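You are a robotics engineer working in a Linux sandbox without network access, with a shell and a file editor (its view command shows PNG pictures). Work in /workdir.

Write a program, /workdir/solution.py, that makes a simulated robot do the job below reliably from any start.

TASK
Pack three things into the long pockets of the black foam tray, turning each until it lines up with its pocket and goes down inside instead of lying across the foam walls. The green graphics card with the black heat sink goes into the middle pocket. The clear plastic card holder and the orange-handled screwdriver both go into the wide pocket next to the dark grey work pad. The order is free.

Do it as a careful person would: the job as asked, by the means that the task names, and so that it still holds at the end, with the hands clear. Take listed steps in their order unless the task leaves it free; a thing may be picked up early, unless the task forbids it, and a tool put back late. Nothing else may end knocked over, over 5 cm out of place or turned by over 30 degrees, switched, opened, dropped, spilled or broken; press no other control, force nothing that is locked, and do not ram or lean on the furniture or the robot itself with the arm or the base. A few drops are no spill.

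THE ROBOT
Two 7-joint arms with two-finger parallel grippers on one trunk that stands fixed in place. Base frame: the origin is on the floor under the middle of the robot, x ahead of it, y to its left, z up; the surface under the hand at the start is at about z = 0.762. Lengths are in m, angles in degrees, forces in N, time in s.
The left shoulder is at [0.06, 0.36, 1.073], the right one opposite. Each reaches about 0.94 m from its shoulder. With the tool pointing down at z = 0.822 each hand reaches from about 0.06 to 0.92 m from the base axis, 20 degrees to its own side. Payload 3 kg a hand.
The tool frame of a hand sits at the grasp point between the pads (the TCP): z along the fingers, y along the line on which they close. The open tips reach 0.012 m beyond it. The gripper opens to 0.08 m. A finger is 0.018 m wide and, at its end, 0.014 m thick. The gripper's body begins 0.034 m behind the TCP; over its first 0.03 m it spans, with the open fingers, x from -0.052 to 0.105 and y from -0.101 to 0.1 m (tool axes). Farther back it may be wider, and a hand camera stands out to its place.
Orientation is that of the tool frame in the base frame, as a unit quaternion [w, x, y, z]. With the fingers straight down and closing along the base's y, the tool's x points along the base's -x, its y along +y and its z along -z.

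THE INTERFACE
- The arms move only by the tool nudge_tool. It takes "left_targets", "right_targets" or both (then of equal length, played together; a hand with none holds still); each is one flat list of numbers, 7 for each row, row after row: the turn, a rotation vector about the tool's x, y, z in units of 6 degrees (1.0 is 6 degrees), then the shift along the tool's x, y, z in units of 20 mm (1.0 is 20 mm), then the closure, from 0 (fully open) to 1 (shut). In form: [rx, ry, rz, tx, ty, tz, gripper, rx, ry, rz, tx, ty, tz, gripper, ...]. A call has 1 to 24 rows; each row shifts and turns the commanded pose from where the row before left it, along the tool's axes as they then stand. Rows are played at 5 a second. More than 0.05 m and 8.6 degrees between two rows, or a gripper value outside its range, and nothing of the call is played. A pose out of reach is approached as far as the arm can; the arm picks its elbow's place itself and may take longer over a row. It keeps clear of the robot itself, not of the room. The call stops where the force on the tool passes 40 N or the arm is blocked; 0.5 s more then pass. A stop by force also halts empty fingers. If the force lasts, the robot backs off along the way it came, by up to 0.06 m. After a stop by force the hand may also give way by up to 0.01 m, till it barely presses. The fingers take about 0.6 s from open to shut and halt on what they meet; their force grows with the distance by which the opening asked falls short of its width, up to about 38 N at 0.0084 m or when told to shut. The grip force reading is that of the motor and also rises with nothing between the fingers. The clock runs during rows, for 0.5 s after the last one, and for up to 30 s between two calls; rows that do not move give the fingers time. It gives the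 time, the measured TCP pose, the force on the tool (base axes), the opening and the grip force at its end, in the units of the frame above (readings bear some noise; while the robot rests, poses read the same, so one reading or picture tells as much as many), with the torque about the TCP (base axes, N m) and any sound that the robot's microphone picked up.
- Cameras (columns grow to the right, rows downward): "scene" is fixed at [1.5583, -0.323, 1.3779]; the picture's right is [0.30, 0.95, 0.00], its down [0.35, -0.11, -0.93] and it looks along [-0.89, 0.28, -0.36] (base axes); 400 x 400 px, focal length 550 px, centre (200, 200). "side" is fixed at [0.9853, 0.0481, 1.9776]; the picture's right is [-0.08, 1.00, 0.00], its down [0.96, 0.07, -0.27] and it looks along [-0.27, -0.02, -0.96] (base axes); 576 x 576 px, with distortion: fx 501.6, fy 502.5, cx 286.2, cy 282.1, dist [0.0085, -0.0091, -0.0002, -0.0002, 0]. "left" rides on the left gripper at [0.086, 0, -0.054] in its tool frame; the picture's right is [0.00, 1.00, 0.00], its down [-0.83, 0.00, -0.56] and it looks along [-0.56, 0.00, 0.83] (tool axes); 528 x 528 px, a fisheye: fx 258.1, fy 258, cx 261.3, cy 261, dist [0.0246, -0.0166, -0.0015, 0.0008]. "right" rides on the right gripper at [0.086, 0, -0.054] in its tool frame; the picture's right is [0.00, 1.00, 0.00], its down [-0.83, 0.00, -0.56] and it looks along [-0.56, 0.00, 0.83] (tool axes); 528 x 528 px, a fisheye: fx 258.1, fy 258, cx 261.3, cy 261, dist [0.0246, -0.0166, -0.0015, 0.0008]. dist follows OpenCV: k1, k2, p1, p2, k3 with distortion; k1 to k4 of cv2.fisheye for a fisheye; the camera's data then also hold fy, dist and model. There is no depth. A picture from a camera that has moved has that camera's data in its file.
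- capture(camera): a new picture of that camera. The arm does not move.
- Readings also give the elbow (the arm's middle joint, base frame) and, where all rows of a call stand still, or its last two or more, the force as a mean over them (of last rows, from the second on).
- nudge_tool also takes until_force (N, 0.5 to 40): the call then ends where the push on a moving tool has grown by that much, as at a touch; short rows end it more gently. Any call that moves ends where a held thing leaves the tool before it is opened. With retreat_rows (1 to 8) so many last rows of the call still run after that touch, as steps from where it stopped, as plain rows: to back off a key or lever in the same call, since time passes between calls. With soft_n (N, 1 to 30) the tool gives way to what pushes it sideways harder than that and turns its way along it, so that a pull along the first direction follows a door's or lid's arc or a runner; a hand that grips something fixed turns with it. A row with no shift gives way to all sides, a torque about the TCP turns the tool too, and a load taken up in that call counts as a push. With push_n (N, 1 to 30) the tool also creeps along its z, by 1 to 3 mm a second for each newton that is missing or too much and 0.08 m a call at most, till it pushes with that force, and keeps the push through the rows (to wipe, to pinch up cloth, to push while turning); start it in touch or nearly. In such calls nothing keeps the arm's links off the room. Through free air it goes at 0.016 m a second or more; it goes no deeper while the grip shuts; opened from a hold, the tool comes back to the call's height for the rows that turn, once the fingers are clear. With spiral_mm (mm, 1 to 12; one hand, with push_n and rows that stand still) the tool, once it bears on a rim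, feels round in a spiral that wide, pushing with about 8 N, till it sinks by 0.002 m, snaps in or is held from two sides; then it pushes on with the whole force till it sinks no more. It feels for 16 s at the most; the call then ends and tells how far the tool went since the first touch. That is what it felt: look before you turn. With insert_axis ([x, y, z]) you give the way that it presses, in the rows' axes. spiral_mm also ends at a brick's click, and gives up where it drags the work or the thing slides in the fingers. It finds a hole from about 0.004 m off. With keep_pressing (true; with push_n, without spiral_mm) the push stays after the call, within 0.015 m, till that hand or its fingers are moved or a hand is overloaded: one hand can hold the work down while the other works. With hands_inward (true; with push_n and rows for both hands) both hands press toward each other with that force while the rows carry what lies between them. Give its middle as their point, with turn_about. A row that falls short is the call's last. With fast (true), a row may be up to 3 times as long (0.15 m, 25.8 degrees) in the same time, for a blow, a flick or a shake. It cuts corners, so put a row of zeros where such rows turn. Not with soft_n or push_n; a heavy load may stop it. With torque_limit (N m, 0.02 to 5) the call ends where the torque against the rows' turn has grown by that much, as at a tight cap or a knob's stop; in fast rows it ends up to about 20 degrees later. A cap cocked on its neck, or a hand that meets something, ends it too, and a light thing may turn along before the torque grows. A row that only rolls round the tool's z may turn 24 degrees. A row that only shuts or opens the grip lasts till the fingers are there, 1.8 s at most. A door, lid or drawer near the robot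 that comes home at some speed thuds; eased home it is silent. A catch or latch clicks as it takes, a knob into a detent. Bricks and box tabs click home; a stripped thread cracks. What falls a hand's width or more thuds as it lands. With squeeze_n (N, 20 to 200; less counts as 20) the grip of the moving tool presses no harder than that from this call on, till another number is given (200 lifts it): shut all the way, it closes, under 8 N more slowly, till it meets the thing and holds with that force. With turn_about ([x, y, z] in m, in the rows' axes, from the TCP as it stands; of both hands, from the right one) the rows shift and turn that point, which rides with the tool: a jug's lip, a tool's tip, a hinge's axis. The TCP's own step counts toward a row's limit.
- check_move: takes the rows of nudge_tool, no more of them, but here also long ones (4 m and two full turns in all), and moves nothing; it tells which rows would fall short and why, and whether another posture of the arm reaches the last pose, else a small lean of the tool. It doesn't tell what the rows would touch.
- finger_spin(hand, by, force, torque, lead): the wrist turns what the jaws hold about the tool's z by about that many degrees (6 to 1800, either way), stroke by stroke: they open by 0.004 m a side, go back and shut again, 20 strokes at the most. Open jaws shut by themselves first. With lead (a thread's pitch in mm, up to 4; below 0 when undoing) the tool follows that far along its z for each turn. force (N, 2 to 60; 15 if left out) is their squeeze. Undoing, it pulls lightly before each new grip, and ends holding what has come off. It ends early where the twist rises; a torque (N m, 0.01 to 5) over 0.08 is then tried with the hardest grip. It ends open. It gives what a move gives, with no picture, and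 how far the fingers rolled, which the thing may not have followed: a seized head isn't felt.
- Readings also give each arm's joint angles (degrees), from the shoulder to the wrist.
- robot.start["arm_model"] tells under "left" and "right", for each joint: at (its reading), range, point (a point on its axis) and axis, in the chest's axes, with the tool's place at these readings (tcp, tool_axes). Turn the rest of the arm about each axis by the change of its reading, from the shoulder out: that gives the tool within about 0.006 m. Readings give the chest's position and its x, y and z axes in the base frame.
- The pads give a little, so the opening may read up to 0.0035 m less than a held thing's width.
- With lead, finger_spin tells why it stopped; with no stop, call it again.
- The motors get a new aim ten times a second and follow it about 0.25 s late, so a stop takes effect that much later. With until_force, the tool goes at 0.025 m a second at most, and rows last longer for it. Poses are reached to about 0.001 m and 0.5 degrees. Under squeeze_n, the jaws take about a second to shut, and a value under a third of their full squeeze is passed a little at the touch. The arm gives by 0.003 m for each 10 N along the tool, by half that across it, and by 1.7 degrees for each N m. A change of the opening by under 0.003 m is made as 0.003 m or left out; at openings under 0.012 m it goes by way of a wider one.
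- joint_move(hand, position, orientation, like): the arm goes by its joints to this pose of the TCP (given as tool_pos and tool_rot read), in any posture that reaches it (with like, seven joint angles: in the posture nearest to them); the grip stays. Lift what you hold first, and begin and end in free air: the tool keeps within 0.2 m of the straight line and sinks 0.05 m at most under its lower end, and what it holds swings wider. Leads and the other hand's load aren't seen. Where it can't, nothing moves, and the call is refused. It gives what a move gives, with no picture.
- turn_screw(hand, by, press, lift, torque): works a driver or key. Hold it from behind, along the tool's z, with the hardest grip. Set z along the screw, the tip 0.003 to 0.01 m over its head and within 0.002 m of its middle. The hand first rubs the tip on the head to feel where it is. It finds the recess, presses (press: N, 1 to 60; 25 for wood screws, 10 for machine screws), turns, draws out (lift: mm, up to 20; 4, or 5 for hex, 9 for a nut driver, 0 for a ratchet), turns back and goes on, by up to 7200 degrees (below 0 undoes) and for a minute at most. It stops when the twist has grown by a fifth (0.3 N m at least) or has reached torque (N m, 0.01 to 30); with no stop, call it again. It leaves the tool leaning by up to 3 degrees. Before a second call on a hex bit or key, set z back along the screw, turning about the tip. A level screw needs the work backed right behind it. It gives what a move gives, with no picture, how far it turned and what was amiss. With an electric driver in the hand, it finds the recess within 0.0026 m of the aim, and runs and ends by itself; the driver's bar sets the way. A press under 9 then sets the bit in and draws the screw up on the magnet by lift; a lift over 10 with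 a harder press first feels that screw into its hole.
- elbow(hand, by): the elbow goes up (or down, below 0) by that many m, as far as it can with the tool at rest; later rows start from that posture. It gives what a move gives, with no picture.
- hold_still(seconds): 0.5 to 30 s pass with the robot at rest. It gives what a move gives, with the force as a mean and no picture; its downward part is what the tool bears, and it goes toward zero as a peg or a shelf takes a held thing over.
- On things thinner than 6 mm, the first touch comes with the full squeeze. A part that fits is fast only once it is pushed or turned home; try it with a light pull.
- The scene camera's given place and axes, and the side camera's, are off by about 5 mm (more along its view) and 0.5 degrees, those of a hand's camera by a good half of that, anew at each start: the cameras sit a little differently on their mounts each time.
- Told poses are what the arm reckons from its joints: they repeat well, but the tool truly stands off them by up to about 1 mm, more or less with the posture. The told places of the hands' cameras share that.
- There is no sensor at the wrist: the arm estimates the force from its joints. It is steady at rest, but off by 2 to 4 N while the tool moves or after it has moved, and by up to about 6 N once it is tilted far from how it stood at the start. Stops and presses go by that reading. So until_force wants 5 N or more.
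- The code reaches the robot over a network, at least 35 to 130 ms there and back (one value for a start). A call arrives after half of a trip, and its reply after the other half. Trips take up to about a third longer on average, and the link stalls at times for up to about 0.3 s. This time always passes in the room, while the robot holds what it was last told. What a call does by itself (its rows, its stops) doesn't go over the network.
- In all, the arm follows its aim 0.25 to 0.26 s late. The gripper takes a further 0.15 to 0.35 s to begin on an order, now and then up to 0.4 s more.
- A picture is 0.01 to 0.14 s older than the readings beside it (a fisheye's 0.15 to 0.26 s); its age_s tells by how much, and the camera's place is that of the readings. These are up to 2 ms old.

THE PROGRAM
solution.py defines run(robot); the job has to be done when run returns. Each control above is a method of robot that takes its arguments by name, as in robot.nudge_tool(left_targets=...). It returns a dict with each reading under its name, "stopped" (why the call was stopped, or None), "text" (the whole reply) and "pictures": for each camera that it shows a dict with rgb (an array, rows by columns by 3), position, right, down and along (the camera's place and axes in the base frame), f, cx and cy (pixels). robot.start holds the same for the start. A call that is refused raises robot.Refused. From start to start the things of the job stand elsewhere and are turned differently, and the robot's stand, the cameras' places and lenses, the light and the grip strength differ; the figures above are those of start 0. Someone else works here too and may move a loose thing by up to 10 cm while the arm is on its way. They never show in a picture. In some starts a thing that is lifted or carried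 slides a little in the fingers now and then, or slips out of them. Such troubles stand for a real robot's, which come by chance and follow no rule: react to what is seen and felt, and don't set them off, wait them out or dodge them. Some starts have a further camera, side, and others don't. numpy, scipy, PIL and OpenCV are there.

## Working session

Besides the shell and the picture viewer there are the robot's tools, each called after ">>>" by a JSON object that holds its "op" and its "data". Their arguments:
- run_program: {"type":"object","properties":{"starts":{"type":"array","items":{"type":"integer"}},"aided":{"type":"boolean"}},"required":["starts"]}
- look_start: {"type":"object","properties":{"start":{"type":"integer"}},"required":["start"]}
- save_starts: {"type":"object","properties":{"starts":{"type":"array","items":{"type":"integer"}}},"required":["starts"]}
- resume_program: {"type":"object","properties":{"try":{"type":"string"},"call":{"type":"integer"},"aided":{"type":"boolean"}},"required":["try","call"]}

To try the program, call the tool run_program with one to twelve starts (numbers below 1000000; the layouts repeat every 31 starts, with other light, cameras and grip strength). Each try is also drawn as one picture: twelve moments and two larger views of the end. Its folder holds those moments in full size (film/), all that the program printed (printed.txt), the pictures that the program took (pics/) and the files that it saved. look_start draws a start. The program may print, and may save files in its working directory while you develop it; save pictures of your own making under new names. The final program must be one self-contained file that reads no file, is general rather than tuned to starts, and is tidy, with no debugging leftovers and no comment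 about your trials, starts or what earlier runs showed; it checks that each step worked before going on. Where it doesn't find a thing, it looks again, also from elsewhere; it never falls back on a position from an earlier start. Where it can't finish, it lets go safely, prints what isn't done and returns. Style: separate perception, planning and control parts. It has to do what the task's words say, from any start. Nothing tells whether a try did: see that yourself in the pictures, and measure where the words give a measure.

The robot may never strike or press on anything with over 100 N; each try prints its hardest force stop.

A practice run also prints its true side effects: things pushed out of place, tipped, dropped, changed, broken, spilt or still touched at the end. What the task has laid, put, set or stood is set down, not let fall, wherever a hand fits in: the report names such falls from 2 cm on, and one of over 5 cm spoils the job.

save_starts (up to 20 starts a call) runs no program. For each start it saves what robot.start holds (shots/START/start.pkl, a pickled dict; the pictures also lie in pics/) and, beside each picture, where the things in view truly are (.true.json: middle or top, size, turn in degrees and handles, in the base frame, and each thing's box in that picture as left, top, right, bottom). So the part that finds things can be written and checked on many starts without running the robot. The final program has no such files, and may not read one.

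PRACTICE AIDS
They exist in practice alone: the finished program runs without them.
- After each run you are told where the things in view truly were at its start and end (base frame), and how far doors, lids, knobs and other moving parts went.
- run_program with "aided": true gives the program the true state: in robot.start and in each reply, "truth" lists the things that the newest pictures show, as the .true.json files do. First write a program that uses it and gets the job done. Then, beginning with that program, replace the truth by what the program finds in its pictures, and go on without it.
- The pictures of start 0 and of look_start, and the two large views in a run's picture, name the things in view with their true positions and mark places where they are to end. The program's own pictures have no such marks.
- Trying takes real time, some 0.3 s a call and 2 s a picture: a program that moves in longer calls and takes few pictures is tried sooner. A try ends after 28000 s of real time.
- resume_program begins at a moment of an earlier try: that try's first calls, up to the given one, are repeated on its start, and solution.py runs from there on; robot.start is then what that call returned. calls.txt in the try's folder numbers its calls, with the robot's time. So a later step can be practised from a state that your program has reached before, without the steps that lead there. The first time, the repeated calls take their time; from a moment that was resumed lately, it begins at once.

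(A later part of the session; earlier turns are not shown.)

```bash
cd /workdir; mkdir -p dev; cat > dev/summ.py <<'E'
import pickle, json, glob, os, numpy as np
def truth(s):
    T={}
    for f in glob.glob(f'/workdir/shots/{s}/pics/*.true.json'):
        for t in json.load(open(f))['things']:
            T.setdefault(t['name'],t)
    return T
if __name__=='__main__':
  for s in sorted(int(x) for x in os.listdir('/workdir/shots')):
    d=pickle.load(open(f'/workdir/shots/{s}/start.pkl','rb'))
    T=truth(s)
    def f(n):
        t=T.get(n)
        if not t: return '--'
        return f"{t.get('centre',t.get('top'))} y{t['yaw']} t{t.get('tilt','')}"
    print(s,list(d['pictures']),d['left_tool_pos'],d['right_tool_pos'],d['chest position'])
    print('    card',f('graphics card'),'hold',f('clear card holder'),'sd',f('cross screwdriver'))
    print('    mid',f('foam tray cable pocket'),'wide',f('foam tray screw pocket'),'panel',f('side panel'), [ (n) for n in T if n not in ('graphics card','clear card holder','cross screwdriver','foam tray cable pocket','foam tray screw pocket','side panel','card slot cover','power supply fan rotor','processor fan rotor')])
E
python3 dev/summ.py
```

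```text
0 ['scene', 'right', 'left', 'side'] [0.5188, 0.2542, 1.1723] [0.5675, -0.2195, 1.1586] [0.0, -0.0001, 1.073]
    card [0.422, 0.102, 0.77] y-90.0 t89 hold [0.473, 0.275, 0.784] y-29.0 t0 sd [0.806, 0.123, 0.871] y-3.0 t2
    mid [0.901, -0.147, 0.777] y-90.0 t wide [0.901, -0.004, 0.777] y-90.0 t panel [0.827, -0.28, 0.935] y90.0 t95 ['wide drive power plug']
1 ['scene', 'right', 'left', 'side'] [0.6492, 0.1575, 1.0983] [0.5764, -0.2427, 1.083] [0.0001, -0.0, 1.073]
    card [0.654, 0.128, 0.77] y-135.0 t89 hold [0.748, 0.312, 0.784] y86.0 t0 sd [0.94, -0.128, 0.871] y-47.0 t2
    mid [0.816, -0.388, 0.777] y-135.0 t wide [0.918, -0.286, 0.777] y-135.0 t panel [0.67, -0.429, 0.935] y45.0 t95 ['wide drive power plug', 'data plug', 'drive power cable', 'narrow supply plug', 'data cable']
2 ['scene', 'right', 'left', 'side'] [0.5463, 0.1506, 1.1596] [0.5787, -0.2519, 1.1083] [0.0001, -0.0001, 1.073]
    card [0.618, 0.163, 0.77] y-135.0 t89 hold [0.73, 0.344, 0.784] y-93.0 t0 sd [0.904, -0.093, 0.871] y-47.0 t2
    mid [0.781, -0.352, 0.777] y-135.0 t wide [0.883, -0.251, 0.777] y-135.0 t panel [0.634, -0.393, 0.935] y45.0 t95 ['wide drive power plug', 'data plug', 'drive power cable', 'narrow supply plug', 'fan plug', 'data cable', 'fan lead']
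3 ['scene', 'right', 'left', 'side'] [0.5895, 0.1777, 1.1648] [0.5321, -0.3098, 1.1644] [-0.0001, 0.0, 1.0729]
    card [0.618, 0.163, 0.77] y-135.0 t89 hold [0.658, 0.335, 0.784] y138.0 t0 sd [0.904, -0.093, 0.871] y-47.0 t2
    mid [0.781, -0.352, 0.777] y-135.0 t wide [0.882, -0.251, 0.777] y-135.0 t panel [0.634, -0.393, 0.935] y45.0 t95 ['wide drive power plug', 'drive power cable', 'data plug']
4 ['scene', 'right', 'left', 'side'] [0.6239, 0.1101, 1.1329] [0.5264, -0.3172, 1.1177] [0.0001, 0.0, 1.0729]
    card [0.618, 0.092, 0.77] y-135.0 t89 hold [0.79, 0.246, 0.784] y-161.0 t0 sd [0.904, -0.164, 0.871] y-47.0 t2
    mid [0.781, -0.423, 0.777] y-135.0 t wide [0.882, -0.322, 0.777] y-135.0 t panel [0.634, -0.464, 0.935] y45.0 t95 ['wide drive power plug', 'drive power cable', 'data plug', 'narrow supply plug']
5 ['scene', 'right', 'left', 'side'] [0.6599, 0.2045, 1.0844] [0.4985, -0.2495, 1.1197] [-0.0, -0.0001, 1.073]
    card [0.689, 0.092, 0.77] y-135.0 t89 hold [0.838, 0.205, 0.784] y-26.0 t0 sd [0.975, -0.164, 0.871] y-47.0 t2
    mid [0.852, -0.423, 0.777] y-135.0 t wide [0.953, -0.322, 0.777] y-135.0 t panel [0.705, -0.464, 0.935] y45.0 t95 ['wide drive power plug']
6 ['scene', 'right', 'left', 'side'] [0.5004, 0.129, 1.1346] [0.5413, -0.3118, 1.1093] [-0.0, -0.0, 1.0731]
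    card [0.654, 0.128, 0.77] y-135.0 t89 hold [0.783, 0.268, 0.784] y148.0 t0 sd [0.94, -0.128, 0.871] y-47.0 t2
    mid [0.816, -0.388, 0.777] y-135.0 t wide [0.918, -0.286, 0.777] y-135.0 t panel [0.67, -0.429, 0.935] y45.0 t95 ['wide drive power plug', 'drive power cable', 'data plug', 'narrow supply plug']
7 ['scene', 'right', 'left', 'side'] [0.6804, 0.1383, 1.1166] [0.4493, -0.3447, 1.0761] [-0.0, 0.0001, 1.073]
    card [0.583, 0.057, 0.77] y-135.0 t89 hold [0.703, 0.222, 0.784] y-45.0 t0 sd [0.869, -0.199, 0.871] y-47.0 t2
    mid [0.746, -0.459, 0.777] y-135.0 t wide [0.847, -0.357, 0.777] y-135.0 t panel [0.599, -0.499, 0.935] y45.0 t95 ['wide drive power plug', 'drive power cable', 'data plug', 'narrow supply plug']
8 ['scene', 'right', 'left', 'side'] [0.6532, 0.2322, 1.0803] [0.4238, -0.2973, 1.1499] [-0.0, -0.0002, 1.0731]
    card [0.618, 0.092, 0.77] y-135.0 t89 hold [0.696, 0.228, 0.784] y-13.0 t0 sd [0.904, -0.164, 0.871] y-47.0 t2
    mid [0.781, -0.423, 0.777] y-135.0 t wide [0.883, -0.322, 0.777] y-135.0 t panel [0.634, -0.464, 0.935] y45.0 t95 []
9 ['scene', 'right', 'left', 'side'] [0.6612, 0.1672, 1.149] [0.5133, -0.2953, 1.0818] [0.0, -0.0001, 1.073]
    card [0.654, 0.128, 0.77] y-135.0 t89 hold [0.791, 0.181, 0.784] y-52.0 t0 sd [0.94, -0.128, 0.871] y-47.0 t2
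    mid [0.816, -0.388, 0.777] y-135.0 t wide [0.918, -0.286, 0.777] y-135.0 t panel [0.67, -0.429, 0.935] y45.0 t95 ['wide drive power plug', 'drive power cable', 'data plug', 'fan screw', 'narrow supply plug', 'case screw']
10 ['scene', 'right', 'left', 'side'] [0.513, 0.1708, 1.1295] [0.4506, -0.2643, 1.0868] [0.0, -0.0, 1.073]
    card [0.583, 0.128, 0.77] y-135.0 t89 hold [0.706, 0.309, 0.784] y139.0 t0 sd [0.869, -0.128, 0.871] y-47.0 t2
    mid [0.746, -0.388, 0.777] y-135.0 t wide [0.847, -0.286, 0.777] y-135.0 t panel [0.599, -0.429, 0.935] y45.0 t95 ['wide drive power plug', 'data plug', 'drive power cable', 'narrow supply plug']
11 ['scene', 'right', 'left', 'side'] [0.496, 0.1838, 1.1414] [0.5959, -0.3268, 1.1282] [0.0, 0.0002, 1.073]
    card [0.618, 0.092, 0.77] y-135.0 t89 hold [0.727, 0.283, 0.784] y132.0 t0 sd [0.904, -0.164, 0.871] y-47.0 t2
    mid [0.781, -0.423, 0.777] y-135.0 t wide [0.883, -0.322, 0.777] y-135.0 t panel [0.634, -0.464, 0.935] y45.0 t95 ['wide drive power plug', 'data plug', 'drive power cable', 'narrow supply plug', 'data cable']
12 ['scene', 'right', 'left', 'side'] [0.5382, 0.2359, 1.1778] [0.5171, -0.2079, 1.1061] [-0.0, -0.0001, 1.073]
    card [0.618, 0.163, 0.77] y-135.0 t89 hold [0.814, 0.226, 0.784] y153.0 t0 sd [0.904, -0.093, 0.871] y-47.0 t2
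    mid [0.781, -0.352, 0.777] y-135.0 t wide [0.883, -0.251, 0.777] y-135.0 t panel [0.634, -0.393, 0.935] y45.0 t95 ['wide drive power plug', 'data plug', 'drive power cable', 'narrow supply plug', 'fan plug']
13 ['scene', 'right', 'left', 'side'] [0.6057, 0.1597, 1.1641] [0.4146, -0.252, 1.0814] [0.0001, -0.0002, 1.0732]
    card [0.618, 0.092, 0.77] y-135.0 t89 hold [0.772, 0.212, 0.784] y77.0 t0 sd [0.904, -0.164, 0.871] y-47.0 t2
    mid [0.781, -0.423, 0.777] y-135.0 t wide [0.882, -0.322, 0.777] y-135.0 t panel [0.634, -0.464, 0.935] y45.0 t95 ['wide drive power plug']
14 ['scene', 'right', 'left', 'side'] [0.5787, 0.1333, 1.0994] [0.5877, -0.3601, 1.1705] [0.0, 0.0001, 1.0731]
    card [0.583, 0.057, 0.77] y-135.0 t89 hold [0.705, 0.16, 0.784] y-75.0 t0 sd [0.869, -0.199, 0.871] y-47.0 t2
    mid [0.746, -0.458, 0.777] y-135.0 t wide [0.847, -0.357, 0.777] y-135.0 t panel [0.599, -0.499, 0.935] y45.0 t95 ['wide drive power plug', 'data plug', 'drive power cable', 'narrow supply plug']
15 ['scene', 'right', 'left', 'side'] [0.6351, 0.2044, 1.1216] [0.5246, -0.2351, 1.1579] [0.0001, -0.0001, 1.073]
    card [0.654, 0.128, 0.77] y-135.0 t89 hold [0.84, 0.235, 0.784] y-128.0 t0 sd [0.94, -0.128, 0.871] y-47.0 t2
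    mid [0.816, -0.388, 0.777] y-135.0 t wide [0.918, -0.286, 0.777] y-135.0 t panel [0.67, -0.429, 0.935] y45.0 t95 ['wide drive power plug']
16 ['scene', 'right', 'left', 'side'] [0.6115, 0.2307, 1.1352] [0.6082, -0.3352, 1.1422] [0.0, -0.0, 1.0731]
    card [0.654, 0.128, 0.77] y-135.0 t89 hold [0.855, 0.271, 0.784] y17.0 t0 sd [0.94, -0.128, 0.871] y-47.0 t2
    mid [0.816, -0.388, 0.777] y-135.0 t wide [0.918, -0.286, 0.777] y-135.0 t panel [0.67, -0.429, 0.935] y45.0 t95 ['wide drive power plug', 'drive power cable', 'data plug', 'narrow supply plug', 'data cable']
17 ['scene', 'right', 'left', 'side'] [0.5045, 0.1011, 1.1195] [0.5691, -0.3429, 1.1119] [-0.0001, -0.0001, 1.0728]
    card [0.583, 0.057, 0.77] y-135.0 t89 hold [0.779, 0.163, 0.784] y105.0 t0 sd [0.869, -0.199, 0.871] y-47.0 t2
    mid [0.746, -0.458, 0.777] y-135.0 t wide [0.847, -0.357, 0.777] y-135.0 t panel [0.599, -0.499, 0.935] y45.0 t95 ['wide drive power plug', 'data plug', 'drive power cable', 'narrow supply plug', 'data cable', 'fan lead']
18 ['scene', 'right', 'left', 'side'] [0.4061, 0.0602, 1.1027] [0.5275, -0.414, 1.1738] [-0.0, -0.0, 1.073]
    card [0.654, 0.057, 0.77] y-135.0 t89 hold [0.802, 0.079, 0.784] y-136.0 t0 sd [0.94, -0.199, 0.871] y-47.0 t2
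    mid [0.816, -0.459, 0.777] y-135.0 t wide [0.918, -0.357, 0.777] y-135.0 t panel [0.67, -0.499, 0.935] y45.0 t95 ['wide drive power plug']
19 ['scene', 'right', 'left', 'side'] [0.6126, 0.114, 1.0889] [0.4888, -0.2463, 1.1267] [0.0001, 0.0, 1.073]
    card [0.618, 0.092, 0.77] y-135.0 t89 hold [0.816, 0.159, 0.784] y-104.0 t0 sd [0.904, -0.164, 0.871] y-47.0 t2
    mid [0.781, -0.423, 0.777] y-135.0 t wide [0.883, -0.322, 0.777] y-135.0 t panel [0.634, -0.464, 0.935] y45.0 t95 ['wide drive power plug', 'data plug', 'drive power cable']
20 ['scene', 'right', 'left', 'side'] [0.6216, 0.2544, 1.0868] [0.5788, -0.2512, 1.1082] [0.0001, -0.0, 1.0729]
    card [0.654, 0.128, 0.77] y-135.0 t89 hold [0.753, 0.226, 0.784] y-55.0 t0 sd [0.94, -0.128, 0.871] y-47.0 t2
    mid [0.816, -0.388, 0.777] y-135.0 t wide [0.918, -0.286, 0.777] y-135.0 t panel [0.67, -0.429, 0.935] y45.0 t95 ['wide drive power plug', 'data plug', 'drive power cable', 'narrow supply plug', 'fan plug']
21 ['scene', 'right', 'left', 'side'] [0.5283, 0.1052, 1.1248] [0.509, -0.4288, 1.1213] [0.0, 0.0001, 1.073]
    card [0.583, 0.057, 0.77] y-135.0 t89 hold [0.705, 0.09, 0.784] y-122.0 t0 sd [0.869, -0.199, 0.871] y-47.0 t2
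    mid [0.746, -0.459, 0.777] y-135.0 t wide [0.847, -0.357, 0.777] y-135.0 t panel [0.599, -0.499, 0.935] y45.0 t95 ['wide drive power plug', 'drive power cable', 'data plug', 'narrow supply plug', 'data cable']
22 ['scene', 'right', 'left', 'side'] [0.6272, 0.1583, 1.1663] [0.4972, -0.2263, 1.1567] [-0.0, 0.0001, 1.073]
    card [0.618, 0.163, 0.77] y-135.0 t89 hold [0.845, 0.292, 0.784] y26.0 t0 sd [0.904, -0.093, 0.871] y-47.0 t2
    mid [0.781, -0.352, 0.777] y-135.0 t wide [0.883, -0.251, 0.777] y-135.0 t panel [0.634, -0.393, 0.935] y45.0 t95 ['wide drive power plug']
23 ['scene', 'right', 'left', 'side'] [0.5647, 0.1896, 1.1732] [0.5193, -0.2465, 1.1482] [-0.0001, 0.0, 1.073]
    card [0.654, 0.128, 0.77] y-135.0 t89 hold [0.788, 0.211, 0.784] y88.0 t0 sd [0.94, -0.128, 0.871] y-47.0 t2
    mid [0.816, -0.388, 0.777] y-135.0 t wide [0.918, -0.286, 0.777] y-135.0 t panel [0.67, -0.429, 0.935] y45.0 t95 ['wide drive power plug']
24 ['scene', 'right', 'left', 'side'] [0.6584, 0.2074, 1.1633] [0.5328, -0.2475, 1.1674] [0.0, 0.0001, 1.073]
    card [0.689, 0.092, 0.77] y-135.0 t89 hold [0.801, 0.216, 0.784] y21.0 t0 sd [0.975, -0.164, 0.871] y-47.0 t2
    mid [0.852, -0.423, 0.777] y-135.0 t wide [0.953, -0.322, 0.777] y-135.0 t panel [0.705, -0.464, 0.935] y45.0 t95 []
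25 ['scene', 'right', 'left', 'side'] [0.5966, 0.1547, 1.0816] [0.4463, -0.2856, 1.0911] [-0.0001, -0.0001, 1.0728]
    card [0.689, 0.092, 0.77] y-135.0 t89 hold [0.766, 0.239, 0.784] y-131.0 t0 sd [0.975, -0.164, 0.871] y-47.0 t2
    mid [0.852, -0.423, 0.777] y-135.0 t wide [0.953, -0.322, 0.777] y-135.0 t panel [0.705, -0.464, 0.935] y45.0 t95 ['wide drive power plug']
26 ['scene', 'right', 'left', 'side'] [0.6188, 0.2244, 1.1465] [0.4658, -0.2712, 1.1482] [0.0001, -0.0, 1.0731]
    card [0.618, 0.092, 0.77] y-135.0 t89 hold [0.853, 0.196, 0.784] y30.0 t0 sd [0.904, -0.164, 0.871] y-47.0 t2
    mid [0.781, -0.423, 0.777] y-135.0 t wide [0.883, -0.322, 0.777] y-135.0 t panel [0.634, -0.464, 0.935] y45.0 t95 ['wide drive power plug']
27 ['scene', 'right', 'left', 'side'] [0.6621, 0.1968, 1.1539] [0.4707, -0.2724, 1.1475] [0.0, -0.0, 1.073]
    card [0.583, 0.128, 0.77] y-135.0 t89 hold [0.734, 0.331, 0.784] y49.0 t0 sd [0.869, -0.128, 0.871] y-47.0 t2
    mid [0.746, -0.388, 0.777] y-135.0 t wide [0.847, -0.286, 0.777] y-135.0 t panel [0.599, -0.429, 0.935] y45.0 t95 ['wide drive power plug', 'data plug', 'drive power cable']
28 ['scene', 'right', 'left', 'side'] [0.564, 0.1782, 1.1009] [0.4856, -0.3032, 1.1802] [-0.0002, -0.0, 1.073]
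    card [0.654, 0.128, 0.77] y-135.0 t89 hold [0.817, 0.195, 0.784] y-12.0 t0 sd [0.94, -0.129, 0.871] y-47.0 t2
    mid [0.816, -0.388, 0.777] y-135.0 t wide [0.918, -0.286, 0.777] y-135.0 t panel [0.67, -0.429, 0.935] y45.0 t95 []
29 ['scene', 'right', 'left', 'side'] [0.4941, 0.1421, 1.1686] [0.493, -0.3054, 1.0749] [-0.0001, 0.0, 1.0731]
    card [0.654, 0.128, 0.77] y-135.0 t89 hold [0.782, 0.182, 0.784] y65.0 t0 sd [0.94, -0.128, 0.871] y-47.0 t2
    mid [0.816, -0.388, 0.777] y-135.0 t wide [0.918, -0.286, 0.777] y-135.0 t panel [0.67, -0.429, 0.935] y45.0 t95 ['wide drive power plug', 'drive power cable', 'data plug', 'narrow supply plug']
30 ['scene', 'right', 'left', 'side'] [0.6779, 0.1691, 1.1503] [0.4259, -0.3295, 1.1307] [-0.0001, -0.0, 1.0728]
    card [0.654, 0.057, 0.77] y-135.0 t89 hold [0.748, 0.18, 0.784] y3.0 t0 sd [0.94, -0.199, 0.871] y-47.0 t2
    mid [0.816, -0.459, 0.777] y-135.0 t wide [0.918, -0.357, 0.777] y-135.0 t panel [0.67, -0.499, 0.935] y45.0 t95 []
31 ['scene', 'right', 'left', 'side'] [0.5314, 0.2271, 1.1562] [0.558, -0.2153, 1.0717] [0.0001, -0.0002, 1.0729]
    card [0.422, 0.102, 0.77] y-90.0 t89 hold [0.473, 0.275, 0.784] y-29.0 t0 sd [0.806, 0.123, 0.871] y-3.0 t2
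    mid [0.901, -0.147, 0.777] y-90.0 t wide [0.901, -0.004, 0.777] y-90.0 t panel [0.827, -0.28, 0.935] y90.0 t95 ['wide drive power plug', 'data plug', 'drive power cable', 'fan plug', 'narrow supply plug']
32 ['scene', 'right', 'left', 'side'] [0.5838, 0.2586, 1.0893] [0.4904, -0.2915, 1.1139] [-0.0, 0.0001, 1.0727]
    card [0.654, 0.128, 0.77] y-135.0 t89 hold [0.748, 0.312, 0.784] y86.0 t0 sd [0.94, -0.128, 0.871] y-47.0 t2
    mid [0.816, -0.388, 0.777] y-135.0 t wide [0.918, -0.286, 0.777] y-135.0 t panel [0.67, -0.429, 0.935] y45.0 t95 ['wide drive power plug', 'drive power cable', 'data plug']
33 ['scene', 'right', 'left', 'side'] [0.6667, 0.1986, 1.1239] [0.558, -0.2395, 1.1714] [-0.0, 0.0, 1.0733]
    card [0.618, 0.163, 0.77] y-135.0 t89 hold [0.731, 0.343, 0.784] y-93.0 t0 sd [0.904, -0.093, 0.871] y-47.0 t2
    mid [0.781, -0.352, 0.777] y-135.0 t wide [0.882, -0.251, 0.777] y-135.0 t panel [0.634, -0.393, 0.935] y45.0 t95 ['wide drive power plug', 'data plug', 'drive power cable']
34 ['scene', 'right', 'left', 'side'] [0.6392, 0.2606, 1.1136] [0.5608, -0.329, 1.1233] [0.0001, 0.0, 1.073]
    card [0.618, 0.163, 0.77] y-135.0 t89 hold [0.658, 0.335, 0.784] y138.0 t0 sd [0.904, -0.093, 0.871] y-47.0 t2
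    mid [0.781, -0.352, 0.777] y-135.0 t wide [0.882, -0.251, 0.777] y-135.0 t panel [0.634, -0.393, 0.935] y45.0 t95 ['wide drive power plug', 'drive power cable', 'data plug', 'narrow supply plug', 'data cable']
35 ['scene', 'right', 'left', 'side'] [0.5971, 0.1732, 1.0935] [0.4704, -0.3373, 1.1184] [-0.0, -0.0, 1.0732]
    card [0.618, 0.092, 0.77] y-135.0 t89 hold [0.79, 0.246, 0.784] y-161.0 t0 sd [0.904, -0.164, 0.871] y-47.0 t2
    mid [0.781, -0.423, 0.777] y-135.0 t wide [0.882, -0.322, 0.777] y-135.0 t panel [0.634, -0.464, 0.935] y45.0 t95 ['wide drive power plug', 'drive power cable', 'data plug']
36 ['scene', 'right', 'left', 'side'] [0.619, 0.1765, 1.1228] [0.4993, -0.2644, 1.128] [-0.0, -0.0001, 1.0727]
    card [0.689, 0.092, 0.77] y-135.0 t89 hold [0.838, 0.205, 0.784] y-26.0 t0 sd [0.975, -0.164, 0.871] y-47.0 t2
    mid [0.852, -0.423, 0.777] y-135.0 t wide [0.953, -0.322, 0.777] y-135.0 t panel [0.705, -0.464, 0.935] y45.0 t95 ['wide drive power plug']
37 ['scene', 'right', 'left', 'side'] [0.6045, 0.1637, 1.0722] [0.5504, -0.3155, 1.1754] [-0.0001, 0.0, 1.073]
    card [0.654, 0.128, 0.77] y-135.0 t89 hold [0.783, 0.268, 0.784] y148.0 t0 sd [0.94, -0.129, 0.871] y-47.0 t2
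    mid [0.816, -0.388, 0.777] y-135.0 t wide [0.918, -0.286, 0.777] y-135.0 t panel [0.67, -0.429, 0.935] y45.0 t95 ['wide drive power plug']
38 ['scene', 'right', 'left', 'side'] [0.5352, 0.0996, 1.1677] [0.5534, -0.2925, 1.1241] [-0.0001, -0.0, 1.0731]
    card [0.583, 0.057, 0.77] y-135.0 t89 hold [0.703, 0.222, 0.784] y-45.0 t0 sd [0.869, -0.199, 0.871] y-47.0 t2
    mid [0.746, -0.459, 0.777] y-135.0 t wide [0.847, -0.357, 0.777] y-135.0 t panel [0.599, -0.499, 0.935] y45.0 t95 ['wide drive power plug', 'data plug', 'drive power cable', 'narrow supply plug']
39 ['scene', 'right', 'left', 'side'] [0.405, 0.0663, 1.0827] [0.591, -0.3573, 1.0726] [0.0001, 0.0, 1.0729]
    card [0.618, 0.092, 0.77] y-135.0 t89 hold [0.696, 0.228, 0.784] y-13.0 t0 sd [0.904, -0.164, 0.871] y-47.0 t2
    mid [0.781, -0.423, 0.777] y-135.0 t wide [0.883, -0.322, 0.777] y-135.0 t panel [0.634, -0.464, 0.935] y45.0 t95 ['wide drive power plug', 'drive power cable', 'data plug', 'narrow supply plug', 'data cable', 'fan lead', 'fan rotor', 'case fan']
```

```bash
cd /workdir; cat > dev/mont.py <<'E'
import pickle, sys, numpy as np, cv2
def load(s): return pickle.load(open(f'/workdir/shots/{s}/start.pkl','rb'))
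if __name__=='__main__':
    rows=[]
    for s in sys.argv[2:]:
        d=load(s)
        r=[cv2.resize(d['pictures'][c]['rgb'],(528,528)) for c in ('scene','side','left','right')]
        rows.append(np.hstack(r))
    cv2.imwrite(sys.argv[1],np.vstack(rows)[:,:,::-1])
E
python3 dev/mont.py dev/m.png 1 2 7; python3 - <<'E'
import pickle,cv2
for s in (0,1):
  d=pickle.load(open(f'/workdir/shots/{s}/start.pkl','rb'))
  cv2.imwrite(f'/workdir/dev/side{s}.png',cv2.resize(d['pictures']['side']['rgb'][:,:,::-1],None,fx=2.5,fy=2.5,interpolation=cv2.INTER_CUBIC))
for s in range(0,12):
  d=pickle.load(open(f'/workdir/shots/{s}/start.pkl','rb'))
  for c in ('scene','side'):
    print(s,c,{k:v for k,v in d['pictures'][c].items() if k in('position','along','f')})
E
```

```text
0 scene {'position': array([ 1.5583, -0.323 ,  1.3779]), 'along': array([-0.8875,  0.2817, -0.3646]), 'f': 549.5}
0 side {'position': array([0.9853, 0.0481, 1.9776]), 'along': array([-0.2713, -0.0209, -0.9623]), 'f': 501.6}
1 scene {'position': array([0.3629, 0.77  , 1.3301]), 'along': array([ 0.3511, -0.8095, -0.4706]), 'f': 447.1}
1 side {'position': array([ 0.8721, -0.2781,  1.9897]), 'along': array([-0.1573,  0.0717, -0.9849]), 'f': 444.6}
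2 scene {'position': array([0.1013, 0.6341, 1.3836]), 'along': array([ 0.66  , -0.5891, -0.4663]), 'f': 451.7}
2 side {'position': array([ 0.8854, -0.025 ,  2.002 ]), 'along': array([-0.1935, -0.034 , -0.9805]), 'f': 495.5}
3 scene {'position': array([0.0471, 0.6498, 1.2683]), 'along': array([ 0.6674, -0.649 , -0.3651]), 'f': 436.4}
3 side {'position': array([ 0.9557, -0.3349,  1.9486]), 'along': array([-0.2287,  0.1555, -0.961 ]), 'f': 517.1}
4 scene {'position': array([0.2792, 0.704 , 1.2504]), 'along': array([ 0.4752, -0.8063, -0.3521]), 'f': 439.5}
4 side {'position': array([ 1.0204, -0.1088,  1.9664]), 'along': array([-0.298 , -0.0319, -0.954 ]), 'f': 505.0}
5 scene {'position': array([0.2321, 1.0236, 1.3048]), 'along': array([ 0.4124, -0.865 , -0.2857]), 'f': 549.5}
5 side {'position': array([ 0.8734, -0.408 ,  1.9566]), 'along': array([-0.1044,  0.1879, -0.9766]), 'f': 474.0}
6 scene {'position': array([0.4635, 0.7427, 1.379 ]), 'along': array([ 0.2298, -0.8336, -0.5023]), 'f': 416.4}
6 side {'position': array([ 0.8199, -0.2557,  1.9782]), 'along': array([-0.0807,  0.1096, -0.9907]), 'f': 481.0}
7 scene {'position': array([ 1.0808, -1.0448,  1.3834]), 'along': array([-0.4446,  0.8027, -0.3974]), 'f': 549.5}
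7 side {'position': array([ 0.6917, -0.4897,  1.9633]), 'along': array([-0.0433,  0.3552, -0.9338]), 'f': 631.0}
8 scene {'position': array([0.1909, 0.6854, 1.2224]), 'along': array([ 0.5077, -0.7969, -0.3273]), 'f': 447.7}
8 side {'position': array([ 0.7089, -0.3893,  1.9746]), 'along': array([-0.0317,  0.1965, -0.98  ]), 'f': 481.4}
9 scene {'position': array([-0.0049,  0.8489,  1.4537]), 'along': array([ 0.5698, -0.7174, -0.4008]), 'f': 549.5}
9 side {'position': array([ 0.7095, -0.4747,  1.9162]), 'along': array([-3.000e-04,  3.709e-01, -9.287e-01]), 'f': 725.1}
10 scene {'position': array([ 0.8766, -1.0515,  1.3332]), 'along': array([-0.2118,  0.9166, -0.3392]), 'f': 549.5}
10 side {'position': array([ 0.9474, -0.3323,  1.9538]), 'along': array([-0.237 ,  0.1727, -0.9561]), 'f': 503.0}
11 scene {'position': array([0.3476, 0.7875, 1.2414]), 'along': array([ 0.3402, -0.8725, -0.3507]), 'f': 484.2}
11 side {'position': array([ 0.8792, -0.3795,  1.9759]), 'along': array([-0.1275,  0.2055, -0.9703]), 'f': 453.3}
```

View /workdir/dev/m.png

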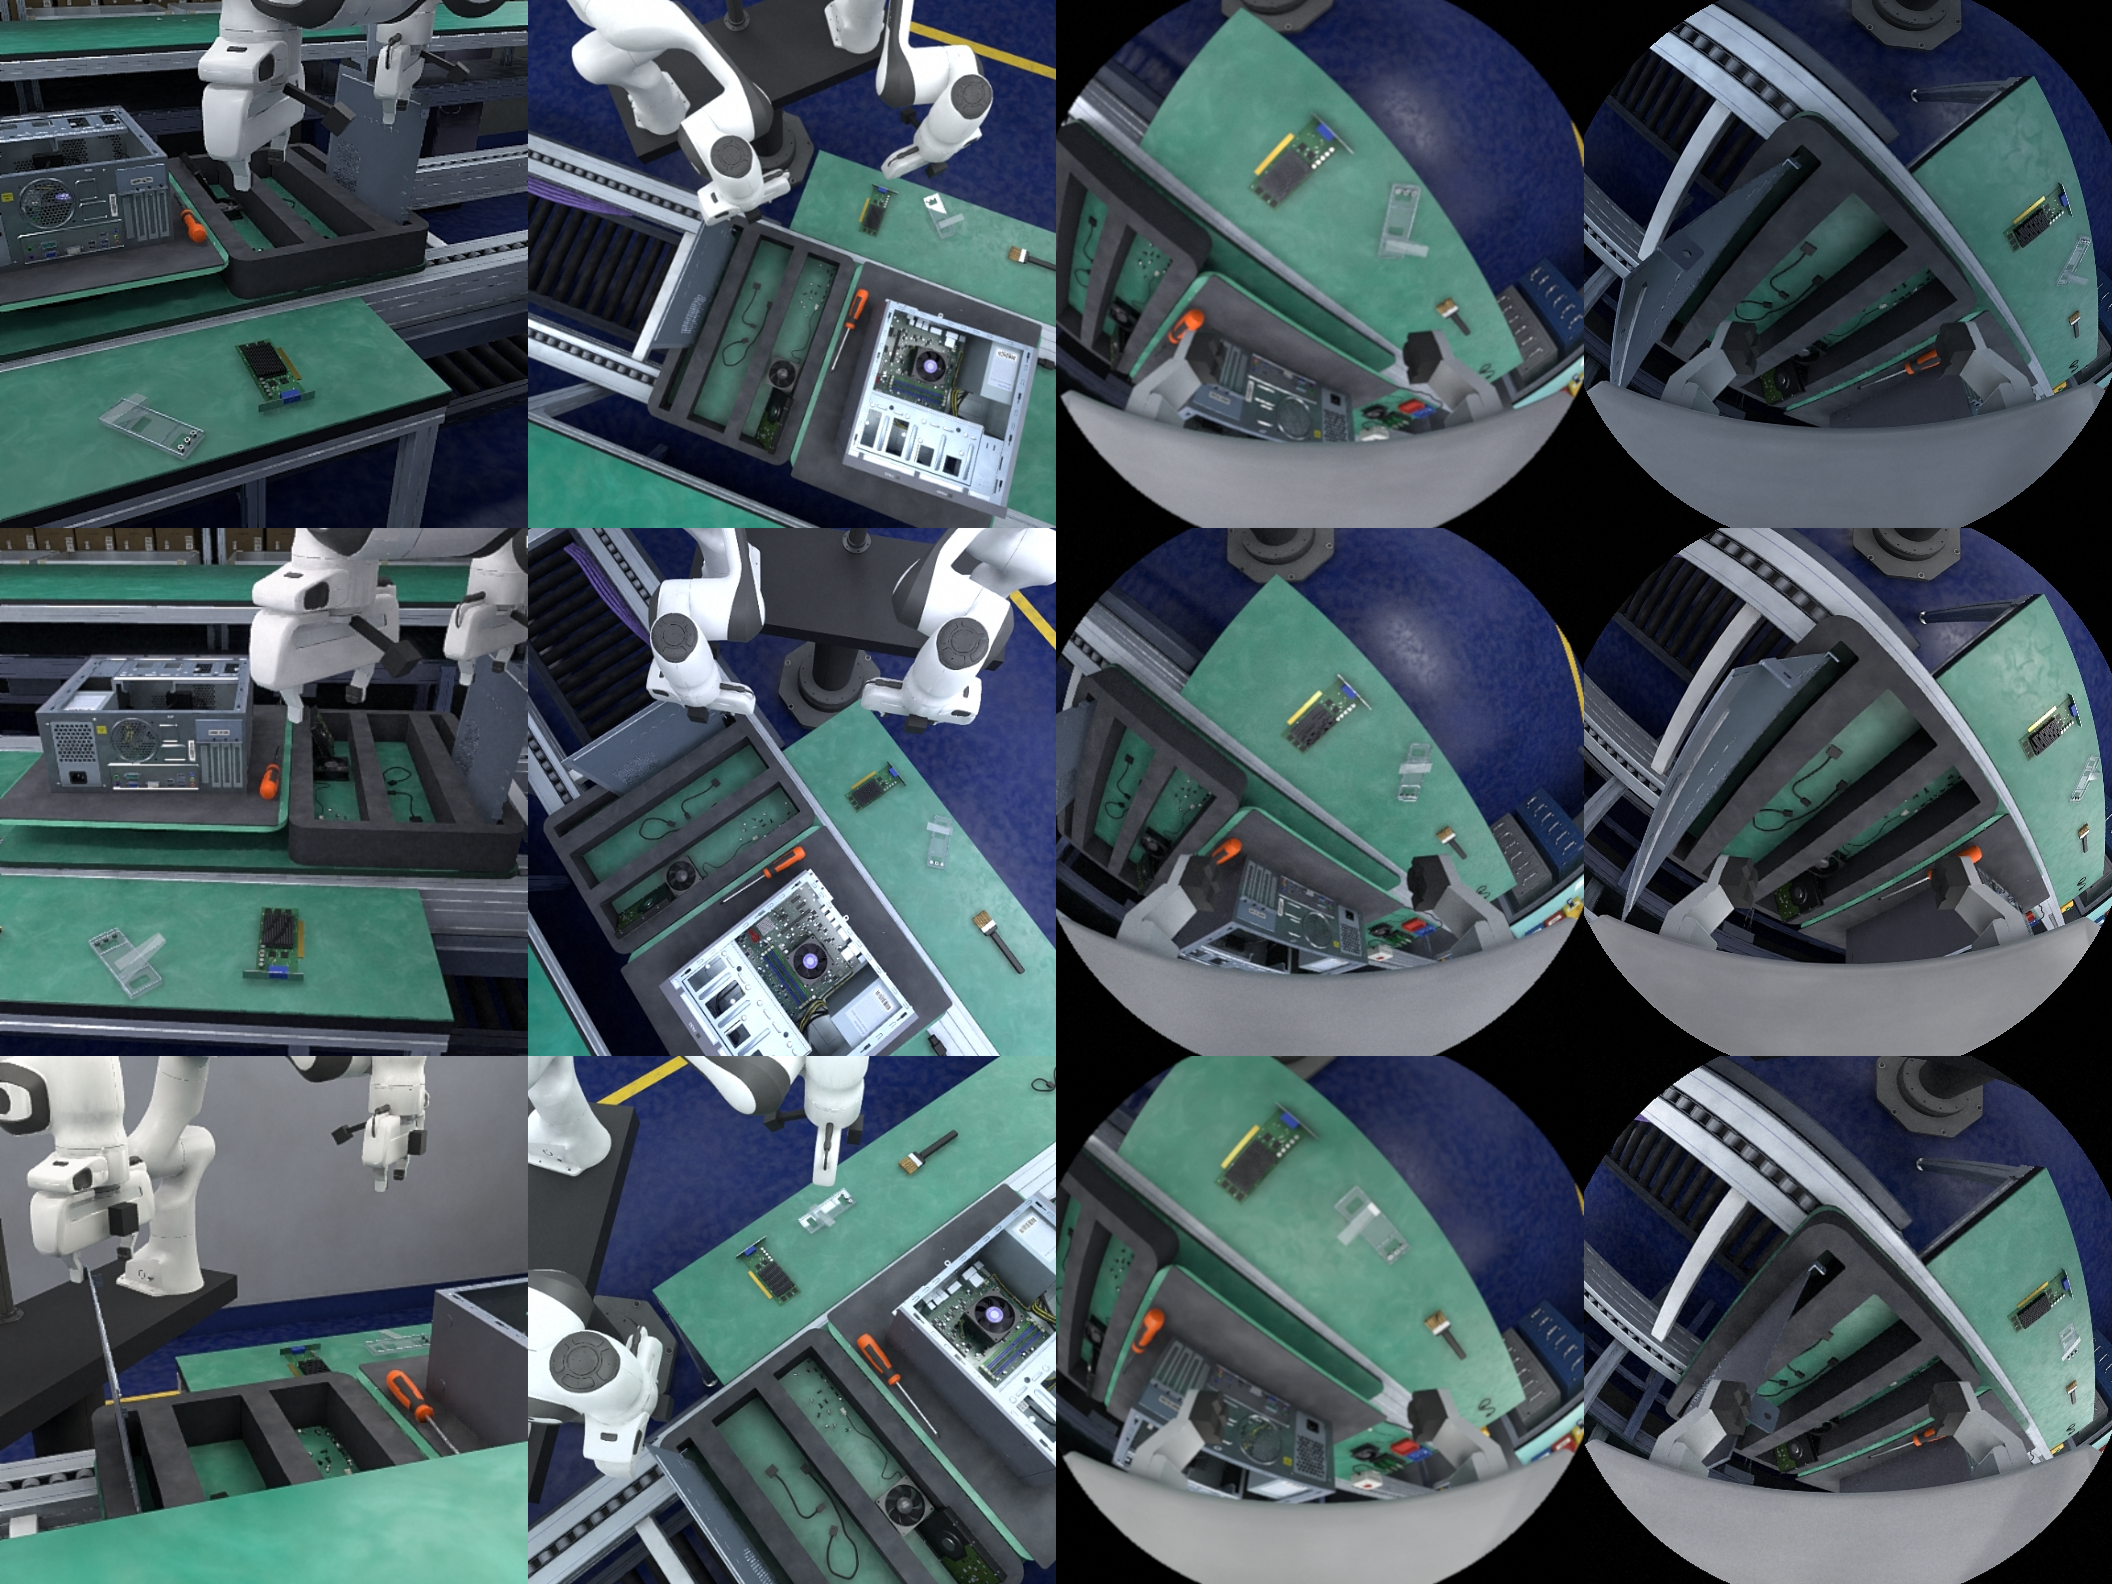

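View /workdir/dev/side0.png

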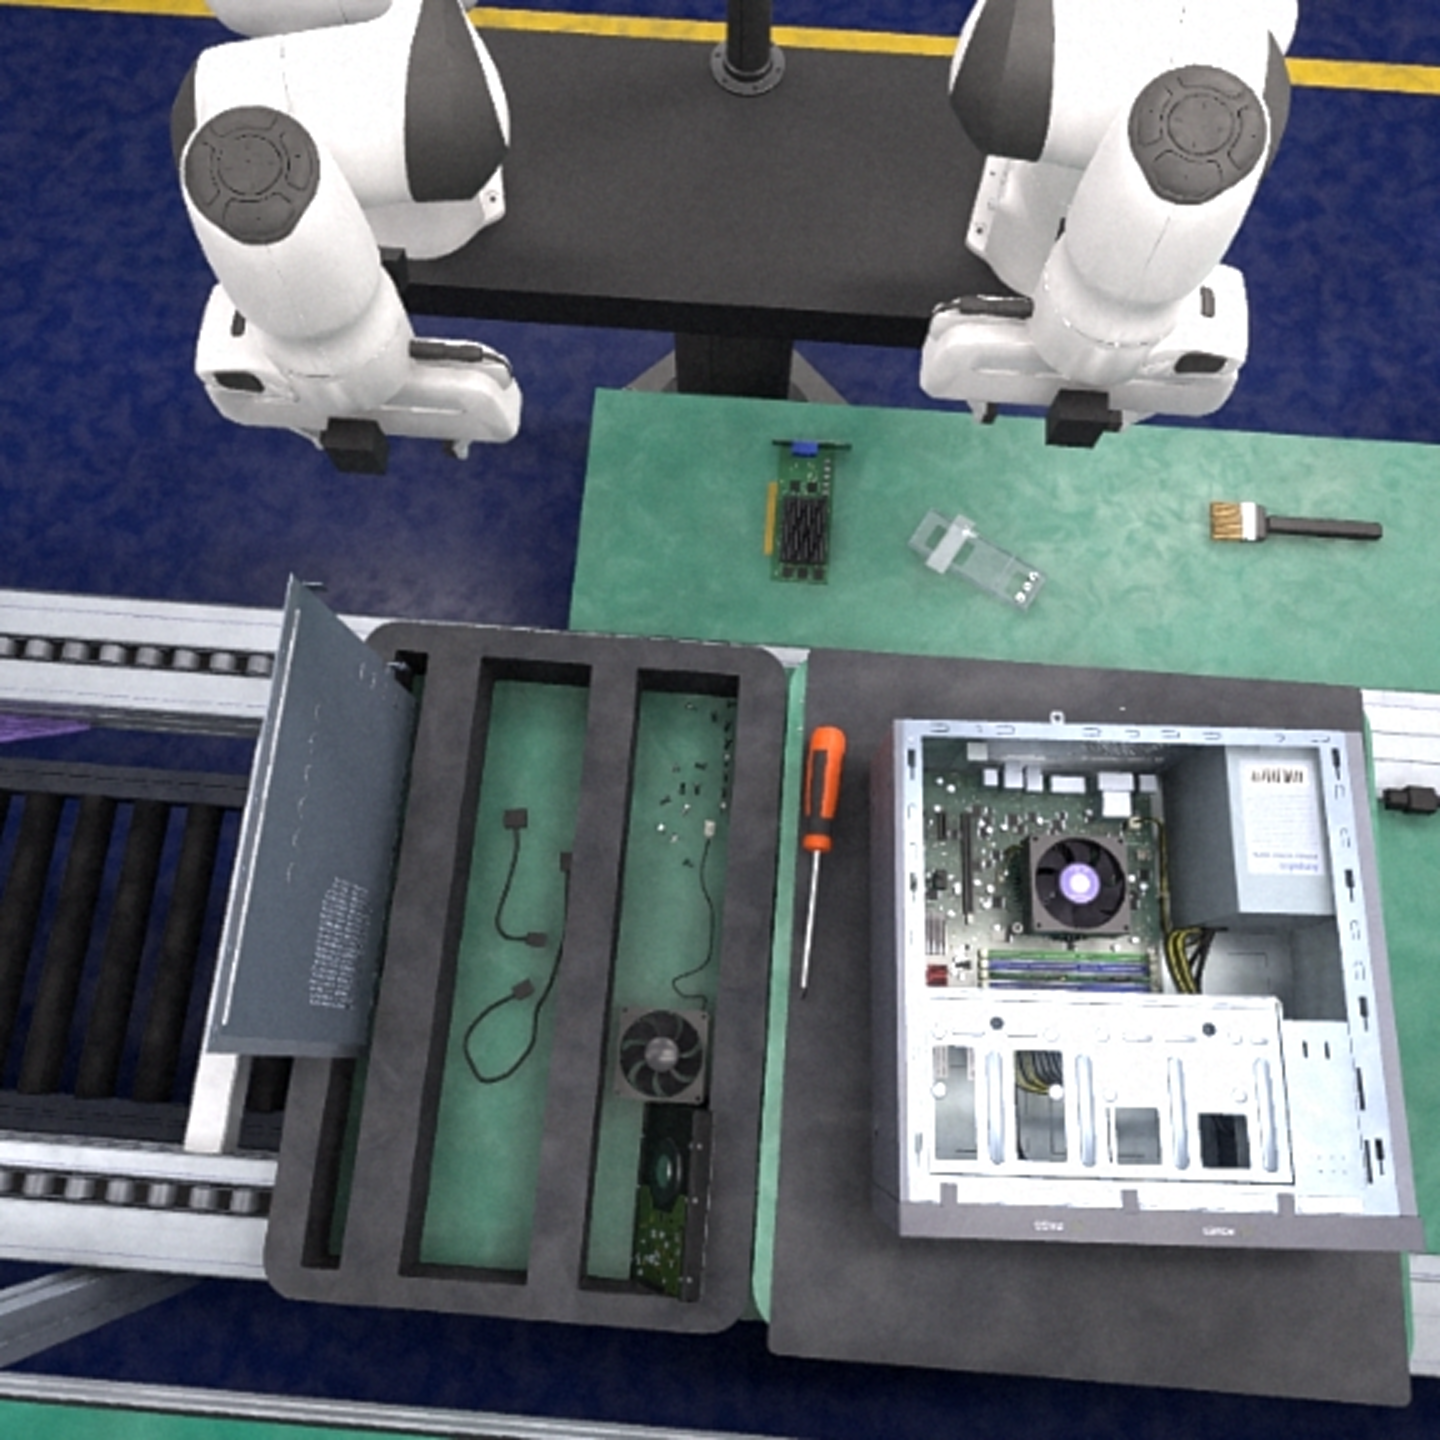

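```bash
cd /workdir; cat > dev/base.py <<'E'
import numpy as np, pickle, time
from scipy.spatial.transform import Rotation as Rot
def q2R(q): return Rot.from_quat([q[1],q[2],q[3],q[0]]).as_matrix()
def down(yaw=0.0, pitch=0.0, roll=0.0):
    return Rot.from_euler('z',yaw,degrees=True).as_matrix()@np.diag([-1.,1,-1])@Rot.from_euler('y',pitch,degrees=True).as_matrix()@Rot.from_euler('x',roll,degrees=True).as_matrix()
class R:
    def __init__(s,robot):
        s.r=robot; s.last=robot.start; s.g={'left':0.,'right':0.}; s.log=[]
    def pose(s,h): return np.array(s.last[h+'_tool_pos']),q2R(s.last[h+'_tool_rot'])
    def move(s,h,p1,R1=None,step=0.04,astep=8,g=None,hold=0,**kw):
        p0,R0=s.pose(h); p1=np.array(p1,float)
        if R1 is None: R1=R0
        if g is not None: s.g[h]=g
        rv=Rot.from_matrix(R0.T@R1).as_rotvec()
        n=max(1,int(np.ceil(max(np.linalg.norm(p1-p0)/step,np.degrees(np.linalg.norm(rv))/astep))))
        rows=[];Rk=R0
        for k in range(n):
            rows.append(list(np.degrees(rv/n)/6)+list(Rk.T@(p1-p0)/n/0.02)+[s.g[h]])
            Rk=Rk@Rot.from_rotvec(rv/n).as_matrix()
        rows+=[[0]*6+[s.g[h]]]*hold
        for i in range(0,len(rows),24):
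            s.last=s.r.nudge_tool(**{h+'_targets':[float(x) for r in rows[i:i+24] for x in r]},**kw)
            if s.last['stopped']: break
        p,Rm=s.pose(h)
        print(h,'t',s.last['time_s'],'to',np.round(p1,4),'err mm',np.round((p-p1)*1000,1),'deg',round(np.degrees(Rot.from_matrix(Rm.T@R1).magnitude()),2),'stop',s.last['stopped'],'F',s.last[h+'_contact_force'],'w',s.last[h+'_width'],'q',s.last[h+'_joint angles'],list(s.last.get('pictures',{})))
        return s.last
    def cap(s,c,tag):
        r=s.r.capture(camera=c)
        s.log.append((tag,r['pictures'][c],{k:v for k,v in s.last.items() if k not in('pictures',)}))
        return r
    def save(s): pickle.dump(s.log,open('log.pkl','wb'))
E
cat dev/base.py > solution.py; cat >> solution.py <<'E'
def run(robot):
    r=R(robot)
    print(r.move('left',[0.5,0.2,1.0],down())['text'])
    x=r.cap('left','table'); print(x['text']); print(x.keys())
    r.move('left',[0.50,0.102,0.86],down()); r.cap('left','card_top')
    r.move('left',[0.46,0.102,0.82],down()); r.cap('left','card_near')
    r.move('left',[0.42,0.16,0.85],down(90)); r.cap('left','card_b')
    r.move('left',[0.42,0.14,0.83],down(-90+180,0)); r.cap('left','card_c')
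    r.move('left',[0.48,0.275,0.87],down(60)); r.cap('left','hold_a')
    r.move('left',[0.46,0.25,0.84],down(60)); r.cap('left','hold_b')
    r.move('left',[0.46,0.275,0.84],down(-29)); r.cap('left','hold_c')
    r.move('left',[0.54,0.275,0.86],down(0)); r.cap('left','hold_d')
    r.move('left',[0.45,0.3,1.12],down(0))
    r.move('right',[0.6,-0.08,1.15],down()); r.cap('right','tray_hi')
    r.move('right',[0.78,-0.06,1.1],down()); r.cap('right','tray_hi2')
    r.move('right',[0.78,0.0,0.95],down(0,-20)); r.cap('right','wide1')
    r.move('right',[0.72,0.0,0.90],down(0,0)); r.cap('right','wide2')
    r.move('right',[0.74,-0.12,0.92],down(0,0)); r.cap('right','mid')
    r.move('right',[0.72,0.06,0.95],down(0,0)); r.cap('right','sd')
    r.move('right',[0.6,-0.08,1.15],down())
    r.save()
E
```

```text
(no output)
```

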